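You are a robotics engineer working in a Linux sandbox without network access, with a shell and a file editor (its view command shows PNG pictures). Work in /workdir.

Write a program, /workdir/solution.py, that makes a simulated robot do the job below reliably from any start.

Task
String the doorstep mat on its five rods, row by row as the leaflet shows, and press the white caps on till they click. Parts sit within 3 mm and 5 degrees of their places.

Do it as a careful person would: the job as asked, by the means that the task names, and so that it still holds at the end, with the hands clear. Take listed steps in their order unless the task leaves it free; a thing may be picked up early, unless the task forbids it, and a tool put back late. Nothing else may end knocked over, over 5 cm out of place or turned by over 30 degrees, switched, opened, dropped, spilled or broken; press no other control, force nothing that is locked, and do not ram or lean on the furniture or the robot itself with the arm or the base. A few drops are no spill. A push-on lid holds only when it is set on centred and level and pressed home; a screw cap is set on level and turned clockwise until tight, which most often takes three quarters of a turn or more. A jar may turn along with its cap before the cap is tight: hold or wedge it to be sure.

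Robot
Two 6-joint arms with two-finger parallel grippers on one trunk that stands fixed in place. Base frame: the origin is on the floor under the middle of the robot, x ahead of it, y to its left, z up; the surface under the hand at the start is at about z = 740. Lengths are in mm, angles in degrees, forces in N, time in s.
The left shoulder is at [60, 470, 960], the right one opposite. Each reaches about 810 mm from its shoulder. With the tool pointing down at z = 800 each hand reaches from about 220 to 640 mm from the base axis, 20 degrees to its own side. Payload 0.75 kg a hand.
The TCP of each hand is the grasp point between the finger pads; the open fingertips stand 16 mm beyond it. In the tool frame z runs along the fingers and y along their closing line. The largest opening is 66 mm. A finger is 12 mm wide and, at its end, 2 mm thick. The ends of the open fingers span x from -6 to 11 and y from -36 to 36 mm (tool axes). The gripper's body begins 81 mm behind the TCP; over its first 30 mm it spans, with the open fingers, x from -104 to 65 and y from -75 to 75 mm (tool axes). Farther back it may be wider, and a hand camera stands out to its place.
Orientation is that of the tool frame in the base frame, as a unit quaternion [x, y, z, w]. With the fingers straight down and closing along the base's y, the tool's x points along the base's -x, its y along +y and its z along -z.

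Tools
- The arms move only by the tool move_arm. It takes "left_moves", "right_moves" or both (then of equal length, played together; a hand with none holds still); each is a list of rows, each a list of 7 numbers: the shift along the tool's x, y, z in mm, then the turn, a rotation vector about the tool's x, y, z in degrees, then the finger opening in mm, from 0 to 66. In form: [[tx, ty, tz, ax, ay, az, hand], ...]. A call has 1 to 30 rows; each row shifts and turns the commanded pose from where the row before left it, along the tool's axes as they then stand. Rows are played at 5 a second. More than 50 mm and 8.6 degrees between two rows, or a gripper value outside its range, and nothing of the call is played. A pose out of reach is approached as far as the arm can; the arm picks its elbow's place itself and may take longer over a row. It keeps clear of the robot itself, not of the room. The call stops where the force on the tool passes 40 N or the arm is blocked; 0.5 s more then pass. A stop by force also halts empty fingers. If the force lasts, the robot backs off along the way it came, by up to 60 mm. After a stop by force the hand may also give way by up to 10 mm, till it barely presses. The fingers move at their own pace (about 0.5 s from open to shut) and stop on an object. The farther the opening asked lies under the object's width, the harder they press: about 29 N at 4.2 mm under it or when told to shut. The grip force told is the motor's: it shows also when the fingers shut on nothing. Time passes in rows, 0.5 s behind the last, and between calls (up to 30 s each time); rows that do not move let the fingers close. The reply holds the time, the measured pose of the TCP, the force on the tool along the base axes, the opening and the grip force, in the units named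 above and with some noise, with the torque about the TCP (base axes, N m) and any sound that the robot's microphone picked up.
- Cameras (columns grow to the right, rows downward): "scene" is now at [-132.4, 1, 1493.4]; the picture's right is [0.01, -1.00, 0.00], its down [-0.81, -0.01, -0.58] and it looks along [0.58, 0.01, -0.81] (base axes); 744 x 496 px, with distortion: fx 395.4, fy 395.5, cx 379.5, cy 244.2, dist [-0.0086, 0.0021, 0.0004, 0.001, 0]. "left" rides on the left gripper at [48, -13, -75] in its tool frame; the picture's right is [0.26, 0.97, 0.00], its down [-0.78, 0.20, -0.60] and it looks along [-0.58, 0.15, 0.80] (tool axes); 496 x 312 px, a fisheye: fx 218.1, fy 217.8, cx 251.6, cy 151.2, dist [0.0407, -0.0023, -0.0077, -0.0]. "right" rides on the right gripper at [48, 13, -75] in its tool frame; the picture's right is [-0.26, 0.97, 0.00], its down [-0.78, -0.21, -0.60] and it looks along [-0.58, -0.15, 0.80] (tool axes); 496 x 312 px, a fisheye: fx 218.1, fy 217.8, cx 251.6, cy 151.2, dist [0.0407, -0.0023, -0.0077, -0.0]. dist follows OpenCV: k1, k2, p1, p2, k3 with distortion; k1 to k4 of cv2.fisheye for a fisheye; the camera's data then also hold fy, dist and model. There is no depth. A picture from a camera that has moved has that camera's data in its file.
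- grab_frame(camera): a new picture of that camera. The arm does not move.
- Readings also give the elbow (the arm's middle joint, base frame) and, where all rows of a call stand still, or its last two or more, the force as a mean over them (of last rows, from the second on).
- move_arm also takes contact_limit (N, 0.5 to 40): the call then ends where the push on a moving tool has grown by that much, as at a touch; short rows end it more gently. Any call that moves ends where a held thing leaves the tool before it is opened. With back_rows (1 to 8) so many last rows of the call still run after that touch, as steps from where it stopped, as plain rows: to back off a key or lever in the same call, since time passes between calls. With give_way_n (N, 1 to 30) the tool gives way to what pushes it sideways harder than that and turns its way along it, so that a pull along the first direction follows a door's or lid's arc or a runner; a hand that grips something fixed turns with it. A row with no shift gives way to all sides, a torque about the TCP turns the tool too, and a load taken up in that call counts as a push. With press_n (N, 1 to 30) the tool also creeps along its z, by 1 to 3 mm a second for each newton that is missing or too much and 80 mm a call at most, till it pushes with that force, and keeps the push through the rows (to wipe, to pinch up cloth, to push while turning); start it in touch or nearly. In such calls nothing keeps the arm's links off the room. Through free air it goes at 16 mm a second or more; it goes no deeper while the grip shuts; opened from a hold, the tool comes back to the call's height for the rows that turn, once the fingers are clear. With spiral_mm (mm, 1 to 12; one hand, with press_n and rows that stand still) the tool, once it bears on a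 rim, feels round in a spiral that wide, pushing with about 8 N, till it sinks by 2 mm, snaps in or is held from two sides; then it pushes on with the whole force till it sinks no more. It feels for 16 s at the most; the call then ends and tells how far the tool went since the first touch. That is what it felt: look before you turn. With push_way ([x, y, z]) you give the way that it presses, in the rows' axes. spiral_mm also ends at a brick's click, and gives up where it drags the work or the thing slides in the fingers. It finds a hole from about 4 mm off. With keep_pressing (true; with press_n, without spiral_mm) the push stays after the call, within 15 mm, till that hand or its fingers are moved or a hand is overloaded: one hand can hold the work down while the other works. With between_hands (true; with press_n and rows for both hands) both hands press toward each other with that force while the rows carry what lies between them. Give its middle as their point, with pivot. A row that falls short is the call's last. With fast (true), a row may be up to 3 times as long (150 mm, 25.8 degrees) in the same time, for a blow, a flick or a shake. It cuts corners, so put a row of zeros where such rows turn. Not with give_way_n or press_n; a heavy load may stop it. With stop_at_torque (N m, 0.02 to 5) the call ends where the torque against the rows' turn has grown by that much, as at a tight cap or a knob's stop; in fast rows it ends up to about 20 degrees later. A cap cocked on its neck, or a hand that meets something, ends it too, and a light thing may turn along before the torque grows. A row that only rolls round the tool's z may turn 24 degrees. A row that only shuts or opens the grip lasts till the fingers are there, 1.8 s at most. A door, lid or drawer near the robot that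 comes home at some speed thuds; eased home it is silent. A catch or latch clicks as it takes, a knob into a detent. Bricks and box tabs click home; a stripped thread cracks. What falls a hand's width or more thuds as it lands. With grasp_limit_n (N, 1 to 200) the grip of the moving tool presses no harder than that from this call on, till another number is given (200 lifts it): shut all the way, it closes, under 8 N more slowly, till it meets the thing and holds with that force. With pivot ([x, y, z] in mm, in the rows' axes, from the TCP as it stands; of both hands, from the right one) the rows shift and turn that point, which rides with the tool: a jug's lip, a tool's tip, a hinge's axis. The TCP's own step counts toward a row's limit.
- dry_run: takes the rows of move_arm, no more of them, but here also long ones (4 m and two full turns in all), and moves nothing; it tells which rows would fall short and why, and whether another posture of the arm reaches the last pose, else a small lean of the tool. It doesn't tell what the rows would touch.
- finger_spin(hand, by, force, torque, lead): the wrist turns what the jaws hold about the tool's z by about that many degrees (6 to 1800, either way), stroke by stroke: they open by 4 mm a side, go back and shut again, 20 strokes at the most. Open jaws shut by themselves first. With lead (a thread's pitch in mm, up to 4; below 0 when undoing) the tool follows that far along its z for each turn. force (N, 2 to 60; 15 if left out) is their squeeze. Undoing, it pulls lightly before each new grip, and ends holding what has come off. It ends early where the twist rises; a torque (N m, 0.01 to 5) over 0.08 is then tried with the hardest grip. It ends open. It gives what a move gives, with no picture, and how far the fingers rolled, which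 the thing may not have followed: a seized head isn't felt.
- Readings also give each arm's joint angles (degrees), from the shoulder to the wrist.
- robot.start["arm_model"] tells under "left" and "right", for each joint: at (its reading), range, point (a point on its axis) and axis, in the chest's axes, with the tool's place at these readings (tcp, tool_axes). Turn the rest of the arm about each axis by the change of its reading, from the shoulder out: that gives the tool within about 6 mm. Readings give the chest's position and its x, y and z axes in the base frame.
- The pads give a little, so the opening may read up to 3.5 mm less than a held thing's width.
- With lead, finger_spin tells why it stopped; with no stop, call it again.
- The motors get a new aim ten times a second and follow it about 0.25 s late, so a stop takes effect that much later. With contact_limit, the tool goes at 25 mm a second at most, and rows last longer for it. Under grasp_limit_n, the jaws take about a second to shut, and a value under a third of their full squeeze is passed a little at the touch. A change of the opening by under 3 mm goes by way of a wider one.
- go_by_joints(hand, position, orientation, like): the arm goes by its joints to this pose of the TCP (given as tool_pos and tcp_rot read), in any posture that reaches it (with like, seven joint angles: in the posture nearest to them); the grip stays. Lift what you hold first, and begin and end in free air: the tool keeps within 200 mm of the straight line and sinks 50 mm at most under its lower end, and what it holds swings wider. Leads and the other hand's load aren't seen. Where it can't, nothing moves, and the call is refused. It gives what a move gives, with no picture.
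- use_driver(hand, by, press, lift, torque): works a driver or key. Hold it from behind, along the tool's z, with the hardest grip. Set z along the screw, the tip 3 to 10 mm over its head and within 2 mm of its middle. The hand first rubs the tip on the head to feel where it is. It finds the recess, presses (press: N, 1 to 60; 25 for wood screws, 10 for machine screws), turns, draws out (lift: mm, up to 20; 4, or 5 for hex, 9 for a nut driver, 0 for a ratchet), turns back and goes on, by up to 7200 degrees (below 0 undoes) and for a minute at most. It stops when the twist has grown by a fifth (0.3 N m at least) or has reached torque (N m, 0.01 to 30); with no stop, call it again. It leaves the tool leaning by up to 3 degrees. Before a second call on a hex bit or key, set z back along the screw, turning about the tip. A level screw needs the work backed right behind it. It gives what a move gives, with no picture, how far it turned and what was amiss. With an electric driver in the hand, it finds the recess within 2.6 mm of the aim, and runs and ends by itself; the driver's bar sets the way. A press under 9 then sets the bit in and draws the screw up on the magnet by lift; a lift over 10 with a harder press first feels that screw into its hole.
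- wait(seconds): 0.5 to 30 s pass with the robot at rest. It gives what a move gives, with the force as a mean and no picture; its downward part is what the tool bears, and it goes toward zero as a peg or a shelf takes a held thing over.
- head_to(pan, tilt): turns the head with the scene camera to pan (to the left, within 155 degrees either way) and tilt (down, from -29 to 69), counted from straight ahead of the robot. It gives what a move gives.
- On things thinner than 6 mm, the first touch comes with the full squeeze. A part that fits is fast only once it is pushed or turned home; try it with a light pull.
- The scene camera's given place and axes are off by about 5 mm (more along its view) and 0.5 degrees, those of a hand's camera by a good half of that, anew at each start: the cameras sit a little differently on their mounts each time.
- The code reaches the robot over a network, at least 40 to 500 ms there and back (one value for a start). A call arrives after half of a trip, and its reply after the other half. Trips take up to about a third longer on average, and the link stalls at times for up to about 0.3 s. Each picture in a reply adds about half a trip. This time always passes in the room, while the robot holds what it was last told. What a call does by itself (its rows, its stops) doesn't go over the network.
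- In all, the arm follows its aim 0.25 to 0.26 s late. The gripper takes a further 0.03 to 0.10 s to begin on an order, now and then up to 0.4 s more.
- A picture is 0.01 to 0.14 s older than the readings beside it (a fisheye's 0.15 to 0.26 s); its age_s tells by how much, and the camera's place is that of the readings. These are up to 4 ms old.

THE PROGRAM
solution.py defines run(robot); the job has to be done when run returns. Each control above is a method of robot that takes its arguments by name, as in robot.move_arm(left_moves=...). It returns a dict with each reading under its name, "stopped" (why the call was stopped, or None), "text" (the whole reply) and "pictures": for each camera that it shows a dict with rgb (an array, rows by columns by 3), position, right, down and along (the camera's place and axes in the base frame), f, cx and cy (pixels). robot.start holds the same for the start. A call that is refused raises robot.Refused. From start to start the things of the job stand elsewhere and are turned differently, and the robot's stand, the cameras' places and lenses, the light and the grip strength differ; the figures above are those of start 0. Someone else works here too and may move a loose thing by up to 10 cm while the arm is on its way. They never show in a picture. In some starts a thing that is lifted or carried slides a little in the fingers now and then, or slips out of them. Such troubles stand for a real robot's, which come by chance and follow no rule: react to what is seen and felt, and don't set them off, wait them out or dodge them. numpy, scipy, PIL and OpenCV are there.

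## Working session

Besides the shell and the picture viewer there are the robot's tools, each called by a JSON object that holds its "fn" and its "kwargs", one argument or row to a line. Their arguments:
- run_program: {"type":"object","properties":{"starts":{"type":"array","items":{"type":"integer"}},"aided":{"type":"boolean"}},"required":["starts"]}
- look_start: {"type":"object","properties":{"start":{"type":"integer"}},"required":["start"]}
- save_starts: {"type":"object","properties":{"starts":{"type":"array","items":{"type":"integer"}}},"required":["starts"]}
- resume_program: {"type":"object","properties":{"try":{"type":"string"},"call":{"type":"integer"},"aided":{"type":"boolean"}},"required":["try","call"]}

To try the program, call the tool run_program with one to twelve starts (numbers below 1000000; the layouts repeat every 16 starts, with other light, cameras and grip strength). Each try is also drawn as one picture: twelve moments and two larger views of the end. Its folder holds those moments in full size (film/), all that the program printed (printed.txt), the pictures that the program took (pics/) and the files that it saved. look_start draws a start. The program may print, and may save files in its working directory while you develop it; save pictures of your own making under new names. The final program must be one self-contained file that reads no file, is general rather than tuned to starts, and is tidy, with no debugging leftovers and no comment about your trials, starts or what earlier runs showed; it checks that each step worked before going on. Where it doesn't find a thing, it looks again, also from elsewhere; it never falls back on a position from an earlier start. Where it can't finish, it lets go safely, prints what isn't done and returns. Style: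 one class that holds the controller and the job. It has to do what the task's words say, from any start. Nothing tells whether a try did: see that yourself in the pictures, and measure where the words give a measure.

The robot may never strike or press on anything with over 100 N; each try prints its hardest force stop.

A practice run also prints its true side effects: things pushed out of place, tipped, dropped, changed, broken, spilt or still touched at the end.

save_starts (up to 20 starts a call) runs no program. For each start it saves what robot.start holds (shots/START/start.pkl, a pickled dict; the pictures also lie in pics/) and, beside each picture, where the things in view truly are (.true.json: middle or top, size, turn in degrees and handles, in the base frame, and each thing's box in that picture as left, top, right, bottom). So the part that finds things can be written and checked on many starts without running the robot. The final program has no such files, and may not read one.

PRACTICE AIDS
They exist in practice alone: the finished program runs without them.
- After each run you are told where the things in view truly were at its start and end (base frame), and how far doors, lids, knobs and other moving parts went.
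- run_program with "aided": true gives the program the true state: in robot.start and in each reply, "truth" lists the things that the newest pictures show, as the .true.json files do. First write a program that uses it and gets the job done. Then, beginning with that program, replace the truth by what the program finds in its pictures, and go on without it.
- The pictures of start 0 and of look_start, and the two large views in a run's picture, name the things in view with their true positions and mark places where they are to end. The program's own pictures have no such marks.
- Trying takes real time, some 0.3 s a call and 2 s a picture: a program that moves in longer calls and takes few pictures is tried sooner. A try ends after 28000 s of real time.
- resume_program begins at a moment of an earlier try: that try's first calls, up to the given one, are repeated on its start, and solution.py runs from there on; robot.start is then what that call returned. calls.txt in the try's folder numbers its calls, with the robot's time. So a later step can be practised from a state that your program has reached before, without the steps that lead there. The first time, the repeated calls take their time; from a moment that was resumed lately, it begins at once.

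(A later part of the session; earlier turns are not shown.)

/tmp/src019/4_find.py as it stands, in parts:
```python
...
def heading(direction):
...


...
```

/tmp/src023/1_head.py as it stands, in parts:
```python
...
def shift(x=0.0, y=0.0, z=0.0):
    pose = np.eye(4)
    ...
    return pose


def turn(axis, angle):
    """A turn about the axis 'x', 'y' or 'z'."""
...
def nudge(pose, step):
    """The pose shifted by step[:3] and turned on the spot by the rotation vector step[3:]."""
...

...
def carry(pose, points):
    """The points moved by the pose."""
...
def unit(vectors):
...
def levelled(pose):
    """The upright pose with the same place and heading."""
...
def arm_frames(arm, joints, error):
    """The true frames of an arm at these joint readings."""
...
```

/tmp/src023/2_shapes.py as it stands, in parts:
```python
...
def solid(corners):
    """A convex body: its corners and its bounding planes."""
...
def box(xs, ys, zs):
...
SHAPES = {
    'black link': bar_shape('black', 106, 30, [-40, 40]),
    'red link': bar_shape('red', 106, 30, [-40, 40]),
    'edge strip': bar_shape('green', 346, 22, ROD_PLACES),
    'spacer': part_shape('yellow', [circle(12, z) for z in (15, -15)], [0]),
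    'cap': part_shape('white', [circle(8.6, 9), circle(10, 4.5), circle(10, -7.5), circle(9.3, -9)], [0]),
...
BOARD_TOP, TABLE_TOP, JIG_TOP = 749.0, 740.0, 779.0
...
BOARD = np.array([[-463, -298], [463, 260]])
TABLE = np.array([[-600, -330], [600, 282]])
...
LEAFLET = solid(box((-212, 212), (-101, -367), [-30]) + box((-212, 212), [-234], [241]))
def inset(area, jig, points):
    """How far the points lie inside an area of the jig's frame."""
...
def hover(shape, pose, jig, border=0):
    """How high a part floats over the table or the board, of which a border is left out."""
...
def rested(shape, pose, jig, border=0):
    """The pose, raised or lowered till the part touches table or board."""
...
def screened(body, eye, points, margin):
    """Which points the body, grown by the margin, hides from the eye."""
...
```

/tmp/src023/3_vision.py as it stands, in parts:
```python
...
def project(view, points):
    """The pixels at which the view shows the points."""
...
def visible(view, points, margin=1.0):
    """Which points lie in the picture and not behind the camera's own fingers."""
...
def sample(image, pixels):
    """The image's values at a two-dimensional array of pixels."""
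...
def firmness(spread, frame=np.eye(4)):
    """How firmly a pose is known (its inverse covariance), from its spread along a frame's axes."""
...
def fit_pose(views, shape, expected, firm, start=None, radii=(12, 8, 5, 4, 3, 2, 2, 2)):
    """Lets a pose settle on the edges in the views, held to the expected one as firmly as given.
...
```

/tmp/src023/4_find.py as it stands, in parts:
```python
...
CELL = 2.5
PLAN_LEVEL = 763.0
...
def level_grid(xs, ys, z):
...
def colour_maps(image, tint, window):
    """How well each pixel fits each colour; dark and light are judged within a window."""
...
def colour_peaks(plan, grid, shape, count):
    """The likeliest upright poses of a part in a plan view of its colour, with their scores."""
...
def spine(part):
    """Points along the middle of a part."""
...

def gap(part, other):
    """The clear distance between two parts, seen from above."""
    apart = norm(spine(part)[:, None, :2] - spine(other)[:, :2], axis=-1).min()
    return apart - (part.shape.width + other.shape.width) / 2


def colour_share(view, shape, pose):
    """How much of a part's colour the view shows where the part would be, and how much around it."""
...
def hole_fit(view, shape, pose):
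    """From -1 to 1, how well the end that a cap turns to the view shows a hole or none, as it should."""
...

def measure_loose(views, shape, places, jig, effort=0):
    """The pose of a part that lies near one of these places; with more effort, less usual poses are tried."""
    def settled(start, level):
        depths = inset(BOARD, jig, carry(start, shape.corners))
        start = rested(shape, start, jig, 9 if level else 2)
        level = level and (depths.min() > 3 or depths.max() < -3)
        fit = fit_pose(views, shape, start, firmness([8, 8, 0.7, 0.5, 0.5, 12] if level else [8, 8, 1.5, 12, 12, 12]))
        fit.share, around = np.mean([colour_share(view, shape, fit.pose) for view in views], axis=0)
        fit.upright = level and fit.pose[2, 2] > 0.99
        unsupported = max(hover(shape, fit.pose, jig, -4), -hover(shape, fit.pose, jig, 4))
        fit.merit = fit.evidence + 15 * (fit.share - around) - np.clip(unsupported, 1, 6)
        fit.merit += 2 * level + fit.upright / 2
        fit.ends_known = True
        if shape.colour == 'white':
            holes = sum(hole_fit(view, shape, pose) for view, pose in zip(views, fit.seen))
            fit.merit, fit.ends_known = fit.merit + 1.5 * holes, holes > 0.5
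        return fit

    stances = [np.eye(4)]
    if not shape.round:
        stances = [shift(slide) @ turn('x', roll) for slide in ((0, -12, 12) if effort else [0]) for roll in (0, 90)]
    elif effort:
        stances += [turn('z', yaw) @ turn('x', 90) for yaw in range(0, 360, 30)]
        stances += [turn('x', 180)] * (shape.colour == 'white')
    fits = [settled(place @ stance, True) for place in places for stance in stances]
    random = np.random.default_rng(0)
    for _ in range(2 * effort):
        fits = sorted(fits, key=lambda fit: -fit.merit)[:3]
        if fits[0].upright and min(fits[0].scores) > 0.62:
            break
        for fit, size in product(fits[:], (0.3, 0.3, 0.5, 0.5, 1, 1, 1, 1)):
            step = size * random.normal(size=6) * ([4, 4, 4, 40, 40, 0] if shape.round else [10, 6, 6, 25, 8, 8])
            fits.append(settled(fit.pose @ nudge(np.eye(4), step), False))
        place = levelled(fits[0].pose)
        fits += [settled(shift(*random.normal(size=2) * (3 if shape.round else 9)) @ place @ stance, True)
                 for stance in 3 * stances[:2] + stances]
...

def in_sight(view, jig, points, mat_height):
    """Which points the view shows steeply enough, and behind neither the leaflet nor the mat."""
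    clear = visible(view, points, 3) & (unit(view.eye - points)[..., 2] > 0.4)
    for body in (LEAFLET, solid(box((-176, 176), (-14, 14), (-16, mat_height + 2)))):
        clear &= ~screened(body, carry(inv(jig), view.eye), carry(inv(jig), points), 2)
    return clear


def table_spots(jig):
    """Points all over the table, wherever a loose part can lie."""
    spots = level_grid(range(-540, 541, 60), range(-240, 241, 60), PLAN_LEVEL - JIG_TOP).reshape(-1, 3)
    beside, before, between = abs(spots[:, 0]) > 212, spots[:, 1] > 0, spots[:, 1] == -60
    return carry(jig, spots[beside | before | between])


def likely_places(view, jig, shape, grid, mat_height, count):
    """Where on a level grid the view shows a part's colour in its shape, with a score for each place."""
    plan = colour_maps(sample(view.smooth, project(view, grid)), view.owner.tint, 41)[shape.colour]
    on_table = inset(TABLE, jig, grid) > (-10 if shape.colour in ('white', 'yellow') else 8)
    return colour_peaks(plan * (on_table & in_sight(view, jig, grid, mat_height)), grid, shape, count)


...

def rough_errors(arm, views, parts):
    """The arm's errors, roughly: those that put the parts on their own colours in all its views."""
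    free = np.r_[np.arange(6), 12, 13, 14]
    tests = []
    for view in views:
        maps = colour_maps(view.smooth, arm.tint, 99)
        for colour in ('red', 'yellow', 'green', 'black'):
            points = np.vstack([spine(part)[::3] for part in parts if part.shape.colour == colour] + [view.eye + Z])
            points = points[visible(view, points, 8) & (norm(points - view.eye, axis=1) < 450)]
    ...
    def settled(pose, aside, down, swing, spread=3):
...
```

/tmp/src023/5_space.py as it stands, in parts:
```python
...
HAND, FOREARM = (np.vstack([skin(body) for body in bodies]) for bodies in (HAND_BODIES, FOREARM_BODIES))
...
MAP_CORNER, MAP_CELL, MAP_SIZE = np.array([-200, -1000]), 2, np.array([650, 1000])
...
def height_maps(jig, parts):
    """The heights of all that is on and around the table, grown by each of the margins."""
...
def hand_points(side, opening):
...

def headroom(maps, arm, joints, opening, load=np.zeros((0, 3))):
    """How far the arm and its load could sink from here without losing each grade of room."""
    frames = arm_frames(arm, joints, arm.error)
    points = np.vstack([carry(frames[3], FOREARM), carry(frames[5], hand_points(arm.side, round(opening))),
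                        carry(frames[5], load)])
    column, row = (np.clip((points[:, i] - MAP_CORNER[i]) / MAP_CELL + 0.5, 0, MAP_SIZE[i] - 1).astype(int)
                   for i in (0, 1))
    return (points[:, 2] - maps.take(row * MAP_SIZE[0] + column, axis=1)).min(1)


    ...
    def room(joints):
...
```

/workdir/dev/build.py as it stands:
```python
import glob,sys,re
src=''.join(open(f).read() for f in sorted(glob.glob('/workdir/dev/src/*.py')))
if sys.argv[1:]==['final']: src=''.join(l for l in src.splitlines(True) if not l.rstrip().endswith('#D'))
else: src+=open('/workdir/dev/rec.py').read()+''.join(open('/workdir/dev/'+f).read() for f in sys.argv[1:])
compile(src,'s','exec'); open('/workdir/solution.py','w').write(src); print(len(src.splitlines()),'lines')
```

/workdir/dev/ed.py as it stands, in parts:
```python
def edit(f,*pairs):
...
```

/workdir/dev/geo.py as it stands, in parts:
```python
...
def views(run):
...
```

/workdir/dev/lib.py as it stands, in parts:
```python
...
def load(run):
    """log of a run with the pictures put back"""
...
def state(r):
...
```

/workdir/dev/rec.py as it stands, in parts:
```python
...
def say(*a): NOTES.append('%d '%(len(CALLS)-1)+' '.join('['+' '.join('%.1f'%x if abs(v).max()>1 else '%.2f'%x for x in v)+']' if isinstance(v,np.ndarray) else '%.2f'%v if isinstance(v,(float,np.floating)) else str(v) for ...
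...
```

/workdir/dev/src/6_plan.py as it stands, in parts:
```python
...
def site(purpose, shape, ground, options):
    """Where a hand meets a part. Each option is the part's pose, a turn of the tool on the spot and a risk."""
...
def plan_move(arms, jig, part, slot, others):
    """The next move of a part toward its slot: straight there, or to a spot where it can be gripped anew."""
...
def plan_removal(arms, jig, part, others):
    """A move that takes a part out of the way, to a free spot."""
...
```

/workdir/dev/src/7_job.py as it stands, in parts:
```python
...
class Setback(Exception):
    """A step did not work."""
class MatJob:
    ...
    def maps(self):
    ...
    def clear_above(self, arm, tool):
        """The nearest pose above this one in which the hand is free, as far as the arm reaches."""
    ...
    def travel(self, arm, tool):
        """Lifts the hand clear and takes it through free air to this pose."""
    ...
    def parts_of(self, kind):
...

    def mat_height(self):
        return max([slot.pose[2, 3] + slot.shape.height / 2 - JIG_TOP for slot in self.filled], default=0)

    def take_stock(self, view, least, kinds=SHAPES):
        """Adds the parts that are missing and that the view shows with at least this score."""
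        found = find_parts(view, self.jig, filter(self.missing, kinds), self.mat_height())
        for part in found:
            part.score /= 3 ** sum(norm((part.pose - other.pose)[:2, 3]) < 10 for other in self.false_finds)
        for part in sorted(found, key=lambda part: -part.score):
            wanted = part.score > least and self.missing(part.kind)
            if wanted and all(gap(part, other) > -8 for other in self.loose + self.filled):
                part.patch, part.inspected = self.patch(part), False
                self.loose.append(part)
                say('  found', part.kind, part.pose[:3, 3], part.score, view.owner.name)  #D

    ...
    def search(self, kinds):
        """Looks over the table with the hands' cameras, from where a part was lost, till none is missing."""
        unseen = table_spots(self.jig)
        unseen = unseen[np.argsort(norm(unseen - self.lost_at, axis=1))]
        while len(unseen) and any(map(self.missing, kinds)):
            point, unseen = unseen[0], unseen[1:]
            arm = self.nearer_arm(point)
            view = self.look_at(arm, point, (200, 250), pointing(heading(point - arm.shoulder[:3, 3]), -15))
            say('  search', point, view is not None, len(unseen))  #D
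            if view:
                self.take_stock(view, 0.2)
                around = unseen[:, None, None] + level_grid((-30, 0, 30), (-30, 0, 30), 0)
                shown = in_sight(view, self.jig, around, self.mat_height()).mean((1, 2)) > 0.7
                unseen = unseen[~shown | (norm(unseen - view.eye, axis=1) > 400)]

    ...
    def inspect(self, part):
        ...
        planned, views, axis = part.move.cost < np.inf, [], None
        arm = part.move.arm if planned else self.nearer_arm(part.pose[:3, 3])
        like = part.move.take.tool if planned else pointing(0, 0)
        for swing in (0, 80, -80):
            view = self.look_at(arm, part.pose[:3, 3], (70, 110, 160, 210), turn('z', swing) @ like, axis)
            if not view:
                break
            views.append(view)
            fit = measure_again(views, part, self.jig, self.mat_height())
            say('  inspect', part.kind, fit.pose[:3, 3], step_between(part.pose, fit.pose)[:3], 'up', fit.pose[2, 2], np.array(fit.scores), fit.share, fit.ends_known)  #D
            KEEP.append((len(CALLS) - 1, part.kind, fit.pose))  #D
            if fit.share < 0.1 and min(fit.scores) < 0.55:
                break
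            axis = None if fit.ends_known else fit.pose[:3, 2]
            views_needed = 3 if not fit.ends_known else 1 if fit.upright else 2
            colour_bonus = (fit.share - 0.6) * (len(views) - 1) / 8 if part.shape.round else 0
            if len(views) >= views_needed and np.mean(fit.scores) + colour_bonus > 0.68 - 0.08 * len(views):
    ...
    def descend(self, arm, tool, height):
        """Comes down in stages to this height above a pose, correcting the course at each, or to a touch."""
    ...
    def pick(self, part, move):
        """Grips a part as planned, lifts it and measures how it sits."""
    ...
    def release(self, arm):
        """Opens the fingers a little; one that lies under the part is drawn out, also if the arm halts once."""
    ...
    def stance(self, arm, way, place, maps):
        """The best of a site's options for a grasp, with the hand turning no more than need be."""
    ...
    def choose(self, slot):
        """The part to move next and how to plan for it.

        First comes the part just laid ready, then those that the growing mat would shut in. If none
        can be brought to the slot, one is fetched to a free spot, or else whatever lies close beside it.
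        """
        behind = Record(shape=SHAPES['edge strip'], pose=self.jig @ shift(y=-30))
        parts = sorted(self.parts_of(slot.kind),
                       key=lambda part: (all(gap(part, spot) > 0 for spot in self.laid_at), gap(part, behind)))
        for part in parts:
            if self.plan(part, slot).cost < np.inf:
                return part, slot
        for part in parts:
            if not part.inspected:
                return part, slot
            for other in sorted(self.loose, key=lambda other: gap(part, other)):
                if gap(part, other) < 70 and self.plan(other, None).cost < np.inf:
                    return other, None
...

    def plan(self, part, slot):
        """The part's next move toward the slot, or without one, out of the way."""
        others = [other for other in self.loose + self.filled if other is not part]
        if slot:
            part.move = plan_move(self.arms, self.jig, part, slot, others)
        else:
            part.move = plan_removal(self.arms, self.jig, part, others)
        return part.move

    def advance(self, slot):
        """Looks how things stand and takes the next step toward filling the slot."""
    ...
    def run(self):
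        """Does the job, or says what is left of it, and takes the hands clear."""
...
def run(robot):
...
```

```bash
cd /workdir/dev; export OMP_NUM_THREADS=1; cp -r src /tmp/src025; PYTHONPATH=. python - <<'EOF'
from ed import edit
edit('5_space.py','''def headroom(maps, arm, joints, opening, load=np.zeros((0, 3))):
    """How far the arm and its load could sink from here without losing each grade of room."""
    frames = arm_frames(arm, joints, arm.error)
    points = np.vstack([carry(frames[3], FOREARM), carry(frames[5], hand_points(arm.side, round(opening))),
                        carry(frames[5], load)])
    column, row = (np.clip((points[:, i] - MAP_CORNER[i]) / MAP_CELL + 0.5, 0, MAP_SIZE[i] - 1).astype(int)
                   for i in (0, 1))
    return (points[:, 2] - maps.take(row * MAP_SIZE[0] + column, axis=1)).min(1)
''','''def clearance(maps, points):
    """How far the points could sink without losing each grade of room."""
    column, row = (np.clip((points[:, i] - MAP_CORNER[i]) / MAP_CELL + 0.5, 0, MAP_SIZE[i] - 1).astype(int)
                   for i in (0, 1))
    return (points[:, 2] - maps.take(row * MAP_SIZE[0] + column, axis=1)).min(1)


def headroom(maps, arm, joints, opening, load=np.zeros((0, 3))):
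    """The clearance of the arm and its load."""
    frames = arm_frames(arm, joints, arm.error)
    hand = np.vstack([hand_points(arm.side, round(opening)), load])
    return clearance(maps, np.vstack([carry(frames[3], FOREARM), carry(frames[5], hand)]))
''')
edit('4_find.py','''def gap(part, other):
    """The clear distance between two parts, seen from above."""
    apart = norm(spine(part)[:, None, :2] - spine(other)[:, :2], axis=-1).min()
''','''def gap(part, other, axes=2):
    """The clear distance between two parts, seen from above or, with three axes, in space."""
    apart = cdist(spine(part)[:, :axes], spine(other)[:, :axes]).min()
''',
'''def measure_loose(views, shape, places, jig, effort=0):
    """The pose of a part that lies near one of these places; with more effort, less usual poses are tried."""
''','''def leaning_poses(shape, pose, eye, maps):
    """How a bar that the eye sees at this level pose may instead lean on the things around it."""
    sight, across = eye - pose[:3, 3], np.cross(Z, pose[:3, 0])
    for higher in (0, 12):
        poses = [nudge(pose, np.r_[sight * higher / sight[2], across * pitch]) for pitch in range(-39, 40, 3)]
        poses = [shift(z=-clearance(maps[:1], carry(pitched, shape.skin))[0]) @ pitched for pitched in poses]
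        lowest = min(poses, key=lambda dropped: dropped[2, 3])
        if abs(lowest[2, 0]) * shape.length > 14 and lowest[2, 3] < JIG_TOP + 20:
            yield lowest


def measure_loose(views, shape, places, bench, effort=0):
    """The pose of a part that lies near one of these places; with more effort, less usual poses are tried."""
    jig = bench.jig

''',
'''        fit.merit += 2 * level + fit.upright / 2
''','''        blocked = clearance(bench.maps, spine(Record(shape=shape, pose=fit.pose)))[0] < 0
        fit.merit += 2 * level + fit.upright / 2 - 2 * blocked
''',
'''    random = np.random.default_rng(0)
    for _ in range(2 * effort):
''','''    if not shape.round:
        fits += [settled(pose, False) for place in places for stance in stances
                 for pose in leaning_poses(shape, place @ stance, views[0].eye, bench.maps)]
    random = np.random.default_rng(0)
    for _ in range(2 * effort):
''',
('def in_sight(','def table_spots'),'''def in_sight(view, bench, points):
    """Which points the view shows steeply enough, and behind neither the leaflet nor the mat."""
    clear = visible(view, points, 3) & (unit(view.eye - points)[..., 2] > 0.4)
    for body in (LEAFLET, solid(box((-176, 176), (-14, 14), (-16, bench.mat_height + 2)))):
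        clear &= ~screened(body, carry(inv(bench.jig), view.eye), carry(inv(bench.jig), points), 2)
    return clear


''',
('def likely_places(','def rough_errors'),'''def likely_places(view, bench, shape, grid, count):
    """Where on a level grid the view shows a part's colour in its shape, with a score for each place."""
    plan = colour_maps(sample(view.smooth, project(view, grid)), view.owner.tint, 41)[shape.colour]
    on_table = inset(TABLE, bench.jig, grid) > (-10 if shape.colour in ('white', 'yellow') else 8)
    return colour_peaks(plan * (on_table & in_sight(view, bench, grid)), grid, shape, count)


def find_parts(view, bench, kinds):
    """The loose parts of these kinds that a view shows, each with a score; some may overlap."""
    corners = carry(bench.jig, np.array(box(*TABLE.T, [0])))
    grid = level_grid(*(np.arange(corners[:, i].min() - 20, corners[:, i].max(), CELL) for i in (0, 1)), PLAN_LEVEL)
    found = []
    for kind in kinds:
        for score, place in likely_places(view, bench, SHAPES[kind], grid, 12):
            fit = measure_loose([view], SHAPES[kind], [place], bench)
            found.append(Record(kind=kind, shape=SHAPES[kind], pose=fit.pose, score=score * fit.scores[0] ** 2))
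    return found


def measure_again(views, bench, part):
    """The pose of a part that was seen before, from views at close range."""
    x, y = part.pose[:2, 3]
    span = np.arange(-70 - part.shape.length / 2, 70 + part.shape.length / 2, CELL)
    places = [levelled(part.pose)]
    for view in views:
        peaks = likely_places(view, bench, part.shape, level_grid(x + span, y + span, PLAN_LEVEL), 3)
        places += [place for _, place in peaks if norm(place[:2, 3] - (x, y)) < (18 if part.shape.round else 40)]
    return measure_loose(views, part.shape, places, bench, len(views))


''')
edit('7_job.py','''    def mat_height(self):
        return max([slot.pose[2, 3] + slot.shape.height / 2 - JIG_TOP for slot in self.filled], default=0)
''','''    def others(self, part):
        return [other for other in self.loose + self.filled if other is not part]

    def bench(self, without=None):
        """What is known to stand on the table."""
        tops = [slot.pose[2, 3] + slot.shape.height / 2 - JIG_TOP for slot in self.filled]
        return Record(jig=self.jig, mat_height=max(tops, default=0), maps=height_maps(self.jig, self.others(without)))
''',
'find_parts(view, self.jig, filter(self.missing, kinds), self.mat_height())','find_parts(view, self.bench(), filter(self.missing, kinds))',
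'''            if wanted and all(gap(part, other) > -8 for other in self.loose + self.filled):
''','''            gaps = [gap(part, other, 3) for other in self.loose] + [gap(part, slot) for slot in self.filled]
            if wanted and min(gaps, default=0) > -8:
''',
'in_sight(view, self.jig, around, self.mat_height())','in_sight(view, self.bench(), around)',
'measure_again(views, part, self.jig, self.mat_height())','measure_again(views, self.bench(without=part), part)',
'''        others = [other for other in self.loose + self.filled if other is not part]
        if slot:
            part.move = plan_move(self.arms, self.jig, part, slot, others)
        else:
            part.move = plan_removal(self.arms, self.jig, part, others)
''','''        if slot:
            part.move = plan_move(self.arms, self.jig, part, slot, self.others(part))
        else:
            part.move = plan_removal(self.arms, self.jig, part, self.others(part))
''',
('        First comes the part just laid ready','        for part in parts:\n            if self.plan(part, slot)'),
'''        First comes the part just laid ready, then one that leans on something, then those that the
        growing mat would shut in. If none can be brought to the slot, one is fetched to a free spot,
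        or else whatever lies close beside it.
        """
        behind = Record(shape=SHAPES['edge strip'], pose=self.jig @ shift(y=-30))
        parts = sorted(self.parts_of(slot.kind), key=lambda part: (
            all(gap(part, spot) > 0 for spot in self.laid_at), part.pose[2, 3] < BOARD_TOP + 20, gap(part, behind)))
''')
EOF
cat > tprop.py <<'EOF'
from lib import *
import time
S=state('025_start85'); jig=S.jig
others=[Record(shape=SHAPES['edge strip'],pose=jig@shift(0,160,-19))]
B=Record(jig=jig,mat_height=30,maps=height_maps(jig,others))
def d(p): return '%s yaw %.0f pitch %.0f up %.2f'%(p[:3,3].round(1),heading(p[:3,0]),np.degrees(np.arcsin(p[2,0])),p[2,2])
for i in (286,295,297,299,705,763):
    v=S.view(i); t=time.time()
    for p in find_parts(v,B,['red link']):
        print(i,d(p.pose),round(p.score,2),'gap %.0f'%gap(p,others[0],3),'t %.1f'%(time.time()-t))
part=[p for p in find_parts(S.view(295),B,['red link']) if norm(p.pose[:2,3]-(460,-180))<90][0]
for vs in ([290],[293],[290,293],[290,293,299]):
    t=time.time(); fit=measure_again([S.view(i) for i in vs],B,part); print(vs,d(fit.pose),np.round(fit.scores,2),round(fit.share,2),'t %.1f'%(time.time()-t))
print([len(s.skin) for s in SHAPES.values()])
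EOF
python tprop.py; grep -n "def choose" -A26 src/7_job.py
```

```text
286 [ 514.1 -212.   760.6] yaw 160 pitch 0 up -0.00 0.63 gap 62 t 0.4
286 [ 477.3 -428.7  764. ] yaw 140 pitch 0 up 1.00 0.43 gap 206 t 0.4
286 [326.6 -41.1 764. ] yaw 95 pitch -0 up 1.00 0.57 gap 39 t 0.4
286 [ 685.7 -317.6  764. ] yaw 123 pitch 0 up 1.00 0.4 gap 267 t 0.4
295 [ 477.4 -428.7  764. ] yaw 140 pitch 0 up 1.00 0.43 gap 207 t 0.4
295 [ 434.6 -181.5  764. ] yaw 179 pitch -0 up 1.00 0.17 gap -18 t 0.4
295 [326.6 -41.1 764. ] yaw 95 pitch -0 up 1.00 0.57 gap 39 t 0.4
295 [ 685.7 -317.6  764. ] yaw 123 pitch 0 up 1.00 0.4 gap 267 t 0.4
297 [ 480.1 -431.7  763.8] yaw 135 pitch 8 up 0.99 0.47 gap 209 t 0.6
297 [ 459.2 -177.1  760.6] yaw 163 pitch -0 up 0.00 0.03 gap 4 t 0.6
297 [ 446.4 -171.7  760.6] yaw 162 pitch -0 up 0.00 0.02 gap -8 t 0.6
299 [ 427.9 -176.8  772.4] yaw 176 pitch 15 up -0.02 0.33 gap -1 t 0.5
299 [ 476.2 -428.7  763.9] yaw 139 pitch 0 up 1.00 0.68 gap 206 t 0.5
299 [325.  -39.3 763.9] yaw 103 pitch 0 up 1.00 0.05 gap 35 t 0.5
705 [ 429.1 -175.9  774.5] yaw 175 pitch 16 up 0.11 0.25 gap 1 t 0.5
705 [632.5 -90.3 764.1] yaw 89 pitch -0 up 1.00 0.04 gap 217 t 0.5
763 [ 425.4 -172.1  760.7] yaw 172 pitch 0 up 0.00 0.16 gap -20 t 0.5
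763 [596.  -86.4 760.6] yaw 91 pitch 0 up -0.00 0.03 gap 179 t 0.5
[290] [ 428.6 -171.   772.1] yaw 174 pitch 15 up -0.07 [0.73] 1.0 t 2.2
[293] [ 426.6 -176.7  779.1] yaw 179 pitch 24 up 0.11 [0.75] 1.0 t 2.5
[290, 293] [ 426.9 -176.3  776.1] yaw 176 pitch 17 up 0.01 [0.82 0.64] 1.0 t 7.9
[290, 293, 299] [ 427.  -176.6  775.9] yaw 176 pitch 17 up -0.00 [0.82 0.65 0.56] 1.0 t 15.6
[282, 282, 826, 90, 26]
543:    def choose(self, slot):
544-        """The part to move next and how to plan for it.
545-
546-        First comes the part just laid ready, then one that leans on something, then those that the
547-        growing mat would shut in. If none can be brought to the slot, one is fetched to a free spot,
548-        or else whatever lies close beside it.
549-        """
550-        behind = Record(shape=SHAPES['edge strip'], pose=self.jig @ shift(y=-30))
551-        parts = sorted(self.parts_of(slot.kind), key=lambda part: (
552-            all(gap(part, spot) > 0 for spot in self.laid_at), part.pose[2, 3] < BOARD_TOP + 20, gap(part, behind)))
553-        for part in parts:
554-            if self.plan(part, slot).cost < np.inf:
555-                return part, slot
556-        for part in parts:
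557-            if not part.inspected:
558-                return part, slot
559-            for other in sorted(self.loose, key=lambda other: gap(part, other)):
560-                if gap(part, other) < 70 and self.plan(other, None).cost < np.inf:
561-                    return other, None
562-        raise Setback(f'no {slot.kind} is in sight and in reach')
563-
564-    def plan(self, part, slot):
565-        """The part's next move toward the slot, or without one, out of the way."""
566-        if slot:
567-            part.move = plan_move(self.arms, self.jig, part, slot, self.others(part))
568-        else:
569-            part.move = plan_removal(self.arms, self.jig, part, self.others(part))
```

```bash
cd /workdir/dev; export OMP_NUM_THREADS=1; cat > tprop2.py <<'EOF'
import lib
from lib import *
S=state('025_start85'); jig=S.jig
others=[Record(shape=SHAPES['edge strip'],pose=jig@shift(0,160,-19))]
B=Record(jig=jig,mat_height=30,maps=height_maps(jig,others))
def d(p): return '%s yaw %.0f pitch %.0f up %.2f'%(p[:3,3].round(1),heading(p[:3,0]),np.degrees(np.arcsin(p[2,0])),p[2,2])
F=[]; orig=lib.fit_pose
def fp(views,shape,expected,*a,**k):
    f=orig(views,shape,expected,*a,**k); f.start=expected; F.append(f); return f
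lib.fit_pose=fp
for i in (286,295,763):
    v=S.view(i); F.clear(); P=find_parts(v,B,['red link'])
    for f in F:
        if norm(f.pose[:2,3]-(460,-180))<90: print(i,d(f.start),'->',d(f.pose),np.round([f.scores[0],f.evidence,f.share,f.merit],2))
    T=shift(427,-176.6,776)@turn('z',176)@turn('y',-17)@turn('x',90)
    f=orig([v],SHAPES['red link'],T,firmness([3,3,1,1,1,1])); print('true',f.scores,f.evidence,colour_share(v,SHAPES['red link'],f.pose))
EOF
python tprop2.py
```

```text
286 [ 513.4 -209.2  764. ] yaw 160 pitch 0 up 1.00 -> [ 507.3 -213.   764. ] yaw 160 pitch -0 up 1.00 [ 0.3   0.32  1.   11.04]
286 [ 513.4 -209.2  760.6] yaw 160 pitch 0 up 0.00 -> [ 514.1 -212.   760.6] yaw 160 pitch 0 up -0.00 [ 0.79  2.87  1.   15.85]
286 [ 502.9 -205.7  777.2] yaw 160 pitch -15 up 0.97 -> [ 498.4 -209.4  777.1] yaw 159 pitch -18 up 0.95 [0.33 0.58 0.96 8.12]
286 [ 502.9 -205.7  770.2] yaw 160 pitch -12 up 0.00 -> [ 500.7 -207.   770.2] yaw 160 pitch -9 up -0.04 [ 0.7   2.71  0.97 13.52]
true [np.float64(0.0967314552548694)] -1.335017673628857 [np.float32(0.050122775), np.float32(0.12279192)]
295 [ 438.4 -181.7  764. ] yaw 179 pitch 0 up 1.00 -> [ 434.6 -181.5  764. ] yaw 179 pitch -0 up 1.00 [ 0.42  1.17  0.97 12.32]
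295 [ 438.4 -181.7  760.6] yaw 179 pitch 0 up 0.00 -> [ 442.2 -180.4  760.6] yaw 179 pitch 0 up -0.00 [ 0.41  1.46  0.97 12.02]
295 [ 438.4 -181.7  777.2] yaw 179 pitch 15 up 0.97 -> [ 435.2 -179.3  777.1] yaw 178 pitch 15 up 0.97 [ 0.27  0.04  0.99 10.34]
295 [ 429.1 -178.7  777.2] yaw 179 pitch 15 up 0.97 -> [ 425.  -178.2  777.1] yaw 178 pitch 9 up 0.99 [0.37 0.81 0.99 7.36]
295 [ 438.4 -181.7  772.4] yaw 179 pitch 15 up 0.00 -> [ 446.7 -178.8  772.6] yaw 175 pitch 20 up -0.14 [0.6  2.24 0.97 8.74]
295 [ 429.1 -178.7  774.7] yaw 179 pitch 18 up 0.00 -> [ 428.4 -178.3  774.7] yaw 174 pitch 20 up -0.16 [ 0.63  2.44  1.   11.44]
true [np.float64(0.40623506682445243)] 1.469730185107457 [np.float32(1.0), np.float32(0.23524888)]
763 [ 423.4 -176.7  764. ] yaw 170 pitch 0 up 1.00 -> [ 428.2 -171.1  764. ] yaw 170 pitch -0 up 1.00 [0.35 1.29 1.   8.42]
763 [ 423.4 -176.7  760.6] yaw 170 pitch 0 up 0.00 -> [ 425.4 -172.1  760.7] yaw 172 pitch 0 up 0.00 [ 0.41  4.94  1.   15.08]
763 [ 423.4 -176.7  779.6] yaw 170 pitch 18 up 0.95 -> [ 426.  -177.5  779.5] yaw 172 pitch 23 up 0.92 [0.3  0.37 1.   7.8 ]
763 [ 424.6 -179.1  779.6] yaw 170 pitch 18 up 0.95 -> [ 426.1 -177.4  779.5] yaw 172 pitch 23 up 0.92 [0.29 0.31 1.   7.87]
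763 [ 423.4 -176.7  774.7] yaw 170 pitch 18 up 0.00 -> [ 426.8 -175.5  774.4] yaw 173 pitch 9 up 0.10 [ 0.59  6.81  1.   13.91]
763 [ 424.6 -179.1  774.7] yaw 170 pitch 18 up 0.00 -> [ 429.4 -176.8  774.4] yaw 174 pitch 19 up 0.10 [ 0.45  3.06  1.   13.26]
true [np.float64(0.5674529087559743)] 9.573428761670831 [np.float32(1.0), np.float32(0.16233642)]
```

```bash
cd /workdir/dev; export OMP_NUM_THREADS=1; PYTHONPATH=. python - <<'EOF'
from ed import edit
edit('4_find.py',('def leaning_poses','    random = np.random.default_rng(0)\n    for _ in range(2 * effort)'),'''def leaning_poses(shape, pose, eye, maps):
    """How a bar that the eye sees at this level pose may instead lean on the things around it."""
    sight = eye - pose[:3, 3]
    pitches = np.outer(np.degrees(np.arcsin(np.arange(-68, 69, 4) / shape.length)), np.cross(Z, pose[:3, 0]))
    for higher in (0, 12):
        poses = [nudge(pose, np.r_[sight * higher / sight[2], pitch]) for pitch in pitches]
        poses = [shift(z=-clearance(maps[:1], carry(pitched, shape.skin))[0]) @ pitched for pitched in poses]
        lowest = min(poses, key=lambda dropped: dropped[2, 3])
        if abs(lowest[2, 0]) * shape.length > 14 and lowest[2, 3] < JIG_TOP + 20:
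            yield lowest


def measure_loose(views, shape, places, bench, effort=0):
    """The pose of a part that lies near one of these places; with more effort, less usual poses are tried."""
    def settled(start, steady):
        depths = inset(BOARD, bench.jig, carry(start, shape.corners))
        start = rested(shape, start, bench.jig, 9 if steady else 2)
        steady = steady and (depths.min() > 3 or depths.max() < -3)
        fit = fit_pose(views, shape, start, firmness([8, 8, 0.7, 0.5, 0.5, 12] if steady else [8, 8, 1.5, 12, 12, 12]))
        fit.share, around = np.mean([colour_share(view, shape, fit.pose) for view in views], axis=0)
        fit.upright = steady and fit.pose[2, 2] > 0.99
        unsupported = max(hover(shape, fit.pose, bench.jig, -4), -hover(shape, fit.pose, bench.jig, 4))
        blocked = clearance(bench.maps, spine(Record(shape=shape, pose=fit.pose)))[0] < 0
        fit.merit = fit.evidence + 15 * (fit.share - around) - np.clip(unsupported, 1, 6)
        fit.merit += 2 * steady + fit.upright / 2 - 4 * blocked
        fit.ends_known = True
        if shape.colour == 'white':
            holes = sum(hole_fit(view, shape, pose) for view, pose in zip(views, fit.seen))
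            fit.merit, fit.ends_known = fit.merit + 1.5 * holes, holes > 0.5
        return fit

    stances = [np.eye(4)]
    if not shape.round:
        stances = [shift(slide) @ turn('x', roll) for slide in ((0, -12, 12) if effort else [0]) for roll in (0, 90)]
    elif effort:
        stances += [turn('z', yaw) @ turn('x', 90) for yaw in range(0, 360, 30)]
        stances += [turn('x', 180)] * (shape.colour == 'white')
    starts = [place @ stance for place in places for stance in stances]
    if not shape.round:
        starts += [pose for start in starts for pose in leaning_poses(shape, start, views[0].eye, bench.maps)]
    fits = [settled(start, True) for start in starts]
''')
EOF
python tprop2.py; python tprop.py; cat tinsp.py; cat mkinsp.py; ls /tmp/*.p /tmp/*.pkl 2>/dev/null
```

```text
286 [ 513.4 -209.2  764. ] yaw 160 pitch 0 up 1.00 -> [ 507.3 -213.   764. ] yaw 160 pitch -0 up 1.00 [ 0.3   0.32  1.   11.04]
286 [ 513.4 -209.2  760.6] yaw 160 pitch 0 up 0.00 -> [ 514.1 -212.   760.6] yaw 160 pitch 0 up -0.00 [ 0.79  2.87  1.   15.85]
286 [ 502.9 -205.7  775.6] yaw 160 pitch -13 up 0.97 -> [ 498.  -210.   775.6] yaw 160 pitch -13 up 0.97 [ 0.32  0.54  0.97 11.33]
286 [ 502.9 -205.7  776.2] yaw 160 pitch -20 up 0.00 -> [ 499.5 -206.7  776.2] yaw 160 pitch -20 up -0.00 [ 0.66  2.43  0.95 15.91]
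true [np.float64(0.0967314552548694)] -1.335017673628857 [np.float32(0.050122775), np.float32(0.12279192)]
295 [ 438.4 -181.7  764. ] yaw 179 pitch 0 up 1.00 -> [ 434.6 -181.5  764. ] yaw 179 pitch -0 up 1.00 [ 0.42  1.17  0.97 10.32]
295 [ 438.4 -181.7  760.6] yaw 179 pitch 0 up 0.00 -> [ 442.2 -180.4  760.6] yaw 179 pitch 0 up -0.00 [ 0.41  1.46  0.97 10.02]
295 [ 438.4 -181.7  775.6] yaw 179 pitch 13 up 0.97 -> [ 433.  -179.6  775.6] yaw 178 pitch 13 up 0.97 [ 0.33  0.36  0.99 12.91]
295 [ 429.1 -178.7  777.5] yaw 179 pitch 15 up 0.96 -> [ 424.  -178.2  777.4] yaw 177 pitch 15 up 0.96 [ 0.32  0.45  1.   13.13]
295 [ 438.4 -181.7  772.6] yaw 179 pitch 15 up 0.00 -> [ 442.7 -177.5  772.6] yaw 175 pitch 15 up -0.00 [ 0.42  1.1   0.98 13.17]
295 [ 429.1 -178.7  774.4] yaw 179 pitch 18 up 0.00 -> [ 429.3 -177.2  774.4] yaw 176 pitch 18 up -0.00 [ 0.4   1.43  1.   13.91]
true [np.float64(0.40623506682445243)] 1.469730185107457 [np.float32(1.0), np.float32(0.23524888)]
763 [ 423.4 -176.7  764. ] yaw 170 pitch 0 up 1.00 -> [ 428.2 -171.1  764. ] yaw 170 pitch -0 up 1.00 [0.35 1.29 1.   6.42]
763 [ 423.4 -176.7  760.6] yaw 170 pitch 0 up 0.00 -> [ 425.4 -172.1  760.7] yaw 172 pitch 0 up 0.00 [ 0.41  4.94  1.   13.08]
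763 [ 423.4 -176.7  779.3] yaw 170 pitch 18 up 0.95 -> [ 427.7 -177.7  779.3] yaw 172 pitch 18 up 0.95 [ 0.27 -0.21  1.   12.47]
763 [ 424.6 -179.1  779.3] yaw 170 pitch 18 up 0.95 -> [ 427.8 -177.7  779.3] yaw 172 pitch 18 up 0.95 [ 0.27 -0.07  1.   12.65]
763 [ 423.4 -176.7  776.1] yaw 170 pitch 20 up 0.00 -> [ 429.3 -178.5  776.1] yaw 172 pitch 20 up 0.00 [ 0.28  0.25  1.   13.03]
763 [ 424.6 -179.1  776.1] yaw 170 pitch 20 up 0.00 -> [ 429.  -179.5  776.1] yaw 170 pitch 20 up -0.00 [ 0.29 -0.58  1.   12.29]
true [np.float64(0.5674529087559743)] 9.573428761670831 [np.float32(1.0), np.float32(0.16233642)]
286 [ 499.5 -206.7  776.2] yaw 160 pitch -20 up -0.00 0.44 gap 49 t 0.4
286 [ 477.3 -428.7  764. ] yaw 140 pitch 0 up 1.00 0.43 gap 206 t 0.4
286 [326.6 -41.1 764. ] yaw 95 pitch -0 up 1.00 0.57 gap 39 t 0.4
286 [ 685.7 -317.6  764. ] yaw 123 pitch 0 up 1.00 0.4 gap 267 t 0.4
295 [ 477.4 -428.7  764. ] yaw 140 pitch 0 up 1.00 0.43 gap 207 t 0.4
295 [ 429.3 -177.2  774.4] yaw 176 pitch 18 up -0.00 0.16 gap 2 t 0.4
295 [326.6 -41.1 764. ] yaw 95 pitch -0 up 1.00 0.57 gap 39 t 0.4
295 [ 685.7 -317.6  764. ] yaw 123 pitch 0 up 1.00 0.4 gap 267 t 0.4
297 [ 480.1 -431.7  763.8] yaw 135 pitch 8 up 0.99 0.47 gap 209 t 0.6
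297 [ 459.2 -177.1  760.6] yaw 163 pitch -0 up 0.00 0.03 gap 4 t 0.6
297 [ 440.8 -176.6  775.6] yaw 160 pitch 13 up 0.97 0.02 gap 4 t 0.6
299 [ 427.6 -173.1  760.6] yaw 171 pitch 0 up 0.00 0.16 gap -19 t 0.5
299 [ 476.2 -428.7  763.9] yaw 139 pitch 0 up 1.00 0.68 gap 206 t 0.5
299 [325.  -39.3 763.9] yaw 103 pitch 0 up 1.00 0.05 gap 35 t 0.5
705 [ 434.8 -177.4  774.4] yaw 176 pitch 18 up 0.00 0.27 gap 4 t 0.5
705 [632.5 -90.3 764.1] yaw 89 pitch -0 up 1.00 0.04 gap 217 t 0.5
763 [ 425.4 -172.1  760.7] yaw 172 pitch 0 up 0.00 0.16 gap -20 t 0.5
763 [596.  -86.4 760.6] yaw 91 pitch 0 up -0.00 0.03 gap 179 t 0.5
[290] [ 428.4 -173.5  774.6] yaw 177 pitch 18 up -0.00 [0.74] 1.0 t 2.2
[293] [ 426.3 -177.2  777.9] yaw 178 pitch 22 up -0.00 [0.64] 1.0 t 2.1
[290, 293] [ 426.8 -175.9  775.3] yaw 177 pitch 17 up 0.00 [0.79 0.62] 1.0 t 6.8
[290, 293, 299] [ 427.  -176.4  775.4] yaw 176 pitch 17 up -0.00 [0.8  0.63 0.54] 1.0 t 14.3
[282, 282, 826, 90, 26]
from lib import *
import time
from multiprocessing import Pool
D=pickle.load(open('/tmp/insp%s.p'%sys.argv[1],'rb'))
def prep(v):
    v=Record(**vars(v)); v.colours=None; v.smooth = cv2.GaussianBlur(v.rgb.astype(np.float32), (0, 0), 0.7); v.linear = cv2.GaussianBlur((v.rgb.astype(np.float32) / 255) ** 2.2, (0, 0), 0.7); return v
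def one(i):
    d=D[i]; V=[prep(v) for v in d.views]; sh=SHAPES[d.kind]; t=time.time()
    part=Record(shape=sh,pose=shift(*d.near)@turn('z',heading(d.old[:3,0])))
    for n in range(1,len(V)+1):
        fit=measure_again(V[:n],part,d.jig,0)
        if fit.share>0.25 and (fit.upright and fit.scores[0]>0.6 or n>1 and min(fit.scores)>0.5): break
    return i,n,fit,time.time()-t
if __name__=='__main__':
    R=Pool(2).map(one,[i for i,d in enumerate(D) if eval(sys.argv[2])],1); ims=[]; print('t',np.mean([r[3] for r in R]),max(r[3] for r in R))
    for i,n,fit,t in R:
        d=D[i]; e=fit.pose[:3,3]-d.off-d.truth['centre'] if d.truth else np.zeros(3)
        if d.kind=='cap' and norm(e)>20: e*=0
        if norm(e)>3.5 or not fit.upright or min(fit.scores)<0.6 or fit.share<0.5:
            print(d.name[2:],d.kind[:5],e.round(0),'tilt %.0f/%.0f'%(np.degrees(np.arccos(fit.pose[2,2])),d.truth['tilt'] if d.truth else -1),np.round(fit.scores,2),'%.2f'%fit.share)
            v=d.views[n-1]; ims+=[cv2.putText(draw(v,[Record(shape=SHAPES[d.kind],pose=fit.pose)],3 if SHAPES[d.kind].round else 1,(fit.pose[:3,3],(180,160))),d.name[2:],(5,15),0,0.5,(0,255,0)) for v in d.views[:n]]
    if ims: mont(ims[:40],'/workdir/view/m0.png',cols=8)
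from lib import *
import re
D=[]
for d in sorted(glob.glob('/workdir/runs/%s_*/'%sys.argv[1])):
    r=d.split('/')[-2]; S=state(r); cur=None
    for l in open(d+'log.txt'):
        m=re.match(r'(\d+)\s+inspect (.*?) \[(.*?)\] \[(.*?)\]',l)
        if m:
            c=int(m[1]); near=np.array(m[3].split(),float)-np.array(m[4].split(),float)
            if cur is None: cur=Record(name='%s:%d'%(r,c),kind=m[2],near=near,views=[],jig=S.jig,truth=None); D.append(cur)
            v=S.view(c); v.linear=v.smooth=None; cur.views.append(v); cur.old=[p for i,k,p in S.keep if i==c][0]
            T=[t for t in S.L[c][2].get('truth',[]) if KIND.get(t['name'])==m[2]]
            if T: cur.truth=min(T,key=lambda t:norm(t['centre']-near))
        elif 'changes' in l or 'PLAN' in l: cur=None
    off=np.median([x.old[:3,3]-x.truth['centre'] for x in D if x.name.startswith(r+':') and x.truth],0)
    for x in D:
        if x.name.startswith(r+':'): x.off=off
pickle.dump(D,open('/tmp/insp%s.p'%sys.argv[2],'wb')); print(len(D))
/tmp/heldA.p
/tmp/inspA.p
/tmp/replay_020_start1668.p
/tmp/scores.p
```

```bash
cd /workdir/dev; export OMP_NUM_THREADS=1; PYTHONPATH=. python - <<'EOF'
from ed import edit
edit('4_find.py','''        fit = fit_pose(views, shape, start, firmness([8, 8, 0.7, 0.5, 0.5, 12] if steady else [8, 8, 1.5, 12, 12, 12]))
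''','''        rise, tilt = (1.5, 12) if not steady else (0.7, 0.5) if abs(start[2, 0]) < 0.01 else (4, 4)
        fit = fit_pose(views, shape, start, firmness([8, 8, rise, tilt, tilt, 12]))
''')
EOF
python tprop.py; ls exp*.py; cat exp7.py
```

```text
286 [ 499.8 -206.7  775.8] yaw 160 pitch -20 up -0.02 0.42 gap 49 t 0.4
286 [ 477.3 -428.7  764. ] yaw 140 pitch 0 up 1.00 0.43 gap 206 t 0.4
286 [326.6 -41.1 764. ] yaw 95 pitch -0 up 1.00 0.57 gap 39 t 0.4
286 [ 685.7 -317.6  764. ] yaw 123 pitch 0 up 1.00 0.4 gap 267 t 0.4
295 [ 477.4 -428.7  764. ] yaw 140 pitch 0 up 1.00 0.43 gap 207 t 0.4
295 [ 429.5 -177.3  774.3] yaw 176 pitch 18 up -0.02 0.18 gap 3 t 0.4
295 [326.6 -41.1 764. ] yaw 95 pitch -0 up 1.00 0.57 gap 39 t 0.4
295 [ 685.7 -317.6  764. ] yaw 123 pitch 0 up 1.00 0.4 gap 267 t 0.4
297 [ 480.1 -431.7  763.8] yaw 135 pitch 8 up 0.99 0.47 gap 209 t 0.5
297 [ 457.5 -182.9  775.7] yaw 161 pitch 13 up 0.98 0.04 gap 14 t 0.5
297 [ 440.9 -176.5  775.5] yaw 160 pitch 13 up 0.97 0.02 gap 4 t 0.5
299 [ 427.6 -173.1  760.6] yaw 171 pitch 0 up 0.00 0.16 gap -19 t 0.5
299 [ 476.2 -428.7  763.9] yaw 139 pitch 0 up 1.00 0.68 gap 206 t 0.5
299 [325.  -39.3 763.9] yaw 103 pitch 0 up 1.00 0.05 gap 35 t 0.5
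705 [ 428.7 -176.9  776. ] yaw 175 pitch 17 up 0.01 0.28 gap 4 t 0.4
705 [632.5 -90.3 764.1] yaw 89 pitch -0 up 1.00 0.04 gap 217 t 0.4
763 [ 425.4 -172.1  760.7] yaw 172 pitch 0 up 0.00 0.16 gap -20 t 0.4
763 [596.  -86.4 760.6] yaw 91 pitch 0 up -0.00 0.03 gap 179 t 0.4
[290] [ 427.6 -176.3  777.1] yaw 176 pitch 17 up 0.01 [0.84] 1.0 t 2.3
[293] [ 426.1 -177.   776.9] yaw 177 pitch 19 up -0.02 [0.68] 1.0 t 2.1
[290, 293] [ 427.  -176.8  777.5] yaw 176 pitch 17 up 0.02 [0.84 0.64] 1.0 t 6.6
[290, 293, 299] [ 427.  -176.4  775.2] yaw 176 pitch 17 up -0.01 [0.8  0.65 0.58] 1.0 t 13.9
[282, 282, 826, 90, 26]
exp1.py
exp2.py
exp3.py
exp4.py
exp5.py
exp6.py
exp7.py
def MAIN(job):
    rng=np.random.default_rng(int(abs(job.arms[0].joints).sum()*1000)); stock,restock=job.take_stock,job.restock; hidden=[]
    def stock2(view,least,kinds=SHAPES):
        if view is job.scene and job.filled and job.jig[0,3]<590 and rng.random()<0.7: return
        stock(view,least,kinds)
    def restock2(slot):
        if job.laid_at and job.parts_of(slot.kind) and slot.kind not in hidden and job.jig[0,3]<590 and job.jig[1,3]<0:
            hidden.append(slot.kind); say('INJECT hide',slot.kind); return
        restock(slot)
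    job.take_stock,job.restock=stock2,restock2
    job.run()
```

```bash
cd /workdir/dev; grep -l scores.p *.py; cat $(grep -l scores.p *.py | head -1)
```

```text
r2.py
from lib import *
from multiprocessing import Pool
def one(d):
    S=state(os.path.basename(d)); out=[]
    idx=[i for i,l in enumerate(S.L) if l[0]=='grab_frame' and l[1]['camera']=='scene']
    for i in idx[1::3]:
        r=[l[2] for l in S.L[:i] if 'left_tool_pos' in l[2]][-1]
        if r['left_tool_pos'][1]<450 or r['right_tool_pos'][1]>-450: continue
        v=S.view(i); T=[Record(kind=KIND[t['name']],shape=SHAPES[KIND[t['name']]],pose=shift(*t['centre'])@turn('z',t['yaw']),tilt=t['tilt']) for t in S.L[i][2].get('truth',[]) if t['name'] in KIND]
        h=max([t.pose[2,3]+t.shape.height/2-779 for t in T if t.pose[2,3]>785],default=0)
        F=find_parts(v,S.jig,SHAPES,h)
        for t in T:
            if t.pose[2,3]<780: out.append((t.kind,1,max([f.score for f in F if f.kind==t.kind and norm((f.pose-t.pose)[:2,3])<15],default=0),d[-3:],i,t.pose[:2,3],t.tilt))
        for k in SHAPES:
            P=[f for f in F if f.kind==k and all(gap(f,t)>-8 for t in T)]; P.sort(key=lambda f:-f.score)
            if k=='cap': P=P[2:]
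            if P: out.append((k,0,P[0].score,d[-3:],i,P[0].pose[:2,3],0))
            else: out.append((k,0,0,d[-3:],i,np.zeros(2),0))
    return out
if __name__=='__main__':
    R=sum(Pool(2).map(one,sorted(glob.glob('/workdir/runs/01[689]*'))),[]); pickle.dump(R,open('/tmp/scores.p','wb'))
    for k in SHAPES:
        for t in (1,0):
            s=np.array([r[2] for r in R if r[0]==k and r[1]==t]); print(k,t,len(s),np.histogram(s,[0,.04,.06,.08,.1,.13,.16,.2,.3,2])[0])
```

```bash
cd /workdir/dev; cat > exp8.py <<'EOF'
def MAIN(job):
    rng=np.random.default_rng(int(abs(job.arms[0].joints).sum()*1000)); pick,advance=job.pick,job.advance; done=[]
    def pick2(part,move):
        pick(part,move); slot=job.open[0]; arm=move.arm
        if part.shape.round or any(s is slot for s in done): return
        done.append(slot); maps=job.maps(); mode=rng.integers(3)
        for _ in range(200):
            yaw=rng.uniform(0,360); bars=[p for p in job.loose if not p.shape.round and norm(p.pose[:2,3]-(450,0))<420]
            if mode==0 and bars:
                o=bars[rng.integers(len(bars))]; s=spine(o); at=s[rng.integers(len(s))]
                pose=shift(*at[:2],815)@turn('z',yaw)@shift(part.shape.length*rng.uniform(.15,.4))
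            elif mode==1: pose=job.jig@shift(rng.uniform(-190,190),rng.uniform(45,80),30)@turn('z',yaw)
            else: pose=job.jig@shift(rng.uniform(-190,190),rng.uniform(35,90),rng.uniform(100,190))@turn('z',yaw)
            if clearance(maps,carry(pose,part.shape.skin))[3]<0: continue
            st=job.stance(arm,arm.way,site('rest',part.shape,BOARD_TOP,[(pose,np.zeros(3),0)]),maps)
            if st.cost<8: break
        else: return
        say('INJECT drop',part.kind,mode,pose[:3,3],yaw)
        job.travel(arm,job.clear_above(arm,st.tool)); job.descend(arm,st.tool,0); job.release(arm)
        raise Setback('injected drop')
    def advance2(slot):
        if slot.kind=='cap' or slot.steps>7: slot.steps=99; return
        advance(slot)
    job.pick,job.advance=pick2,advance2
    job.run()
EOF
python build.py exp8.py
```

```text
1768 lines
```

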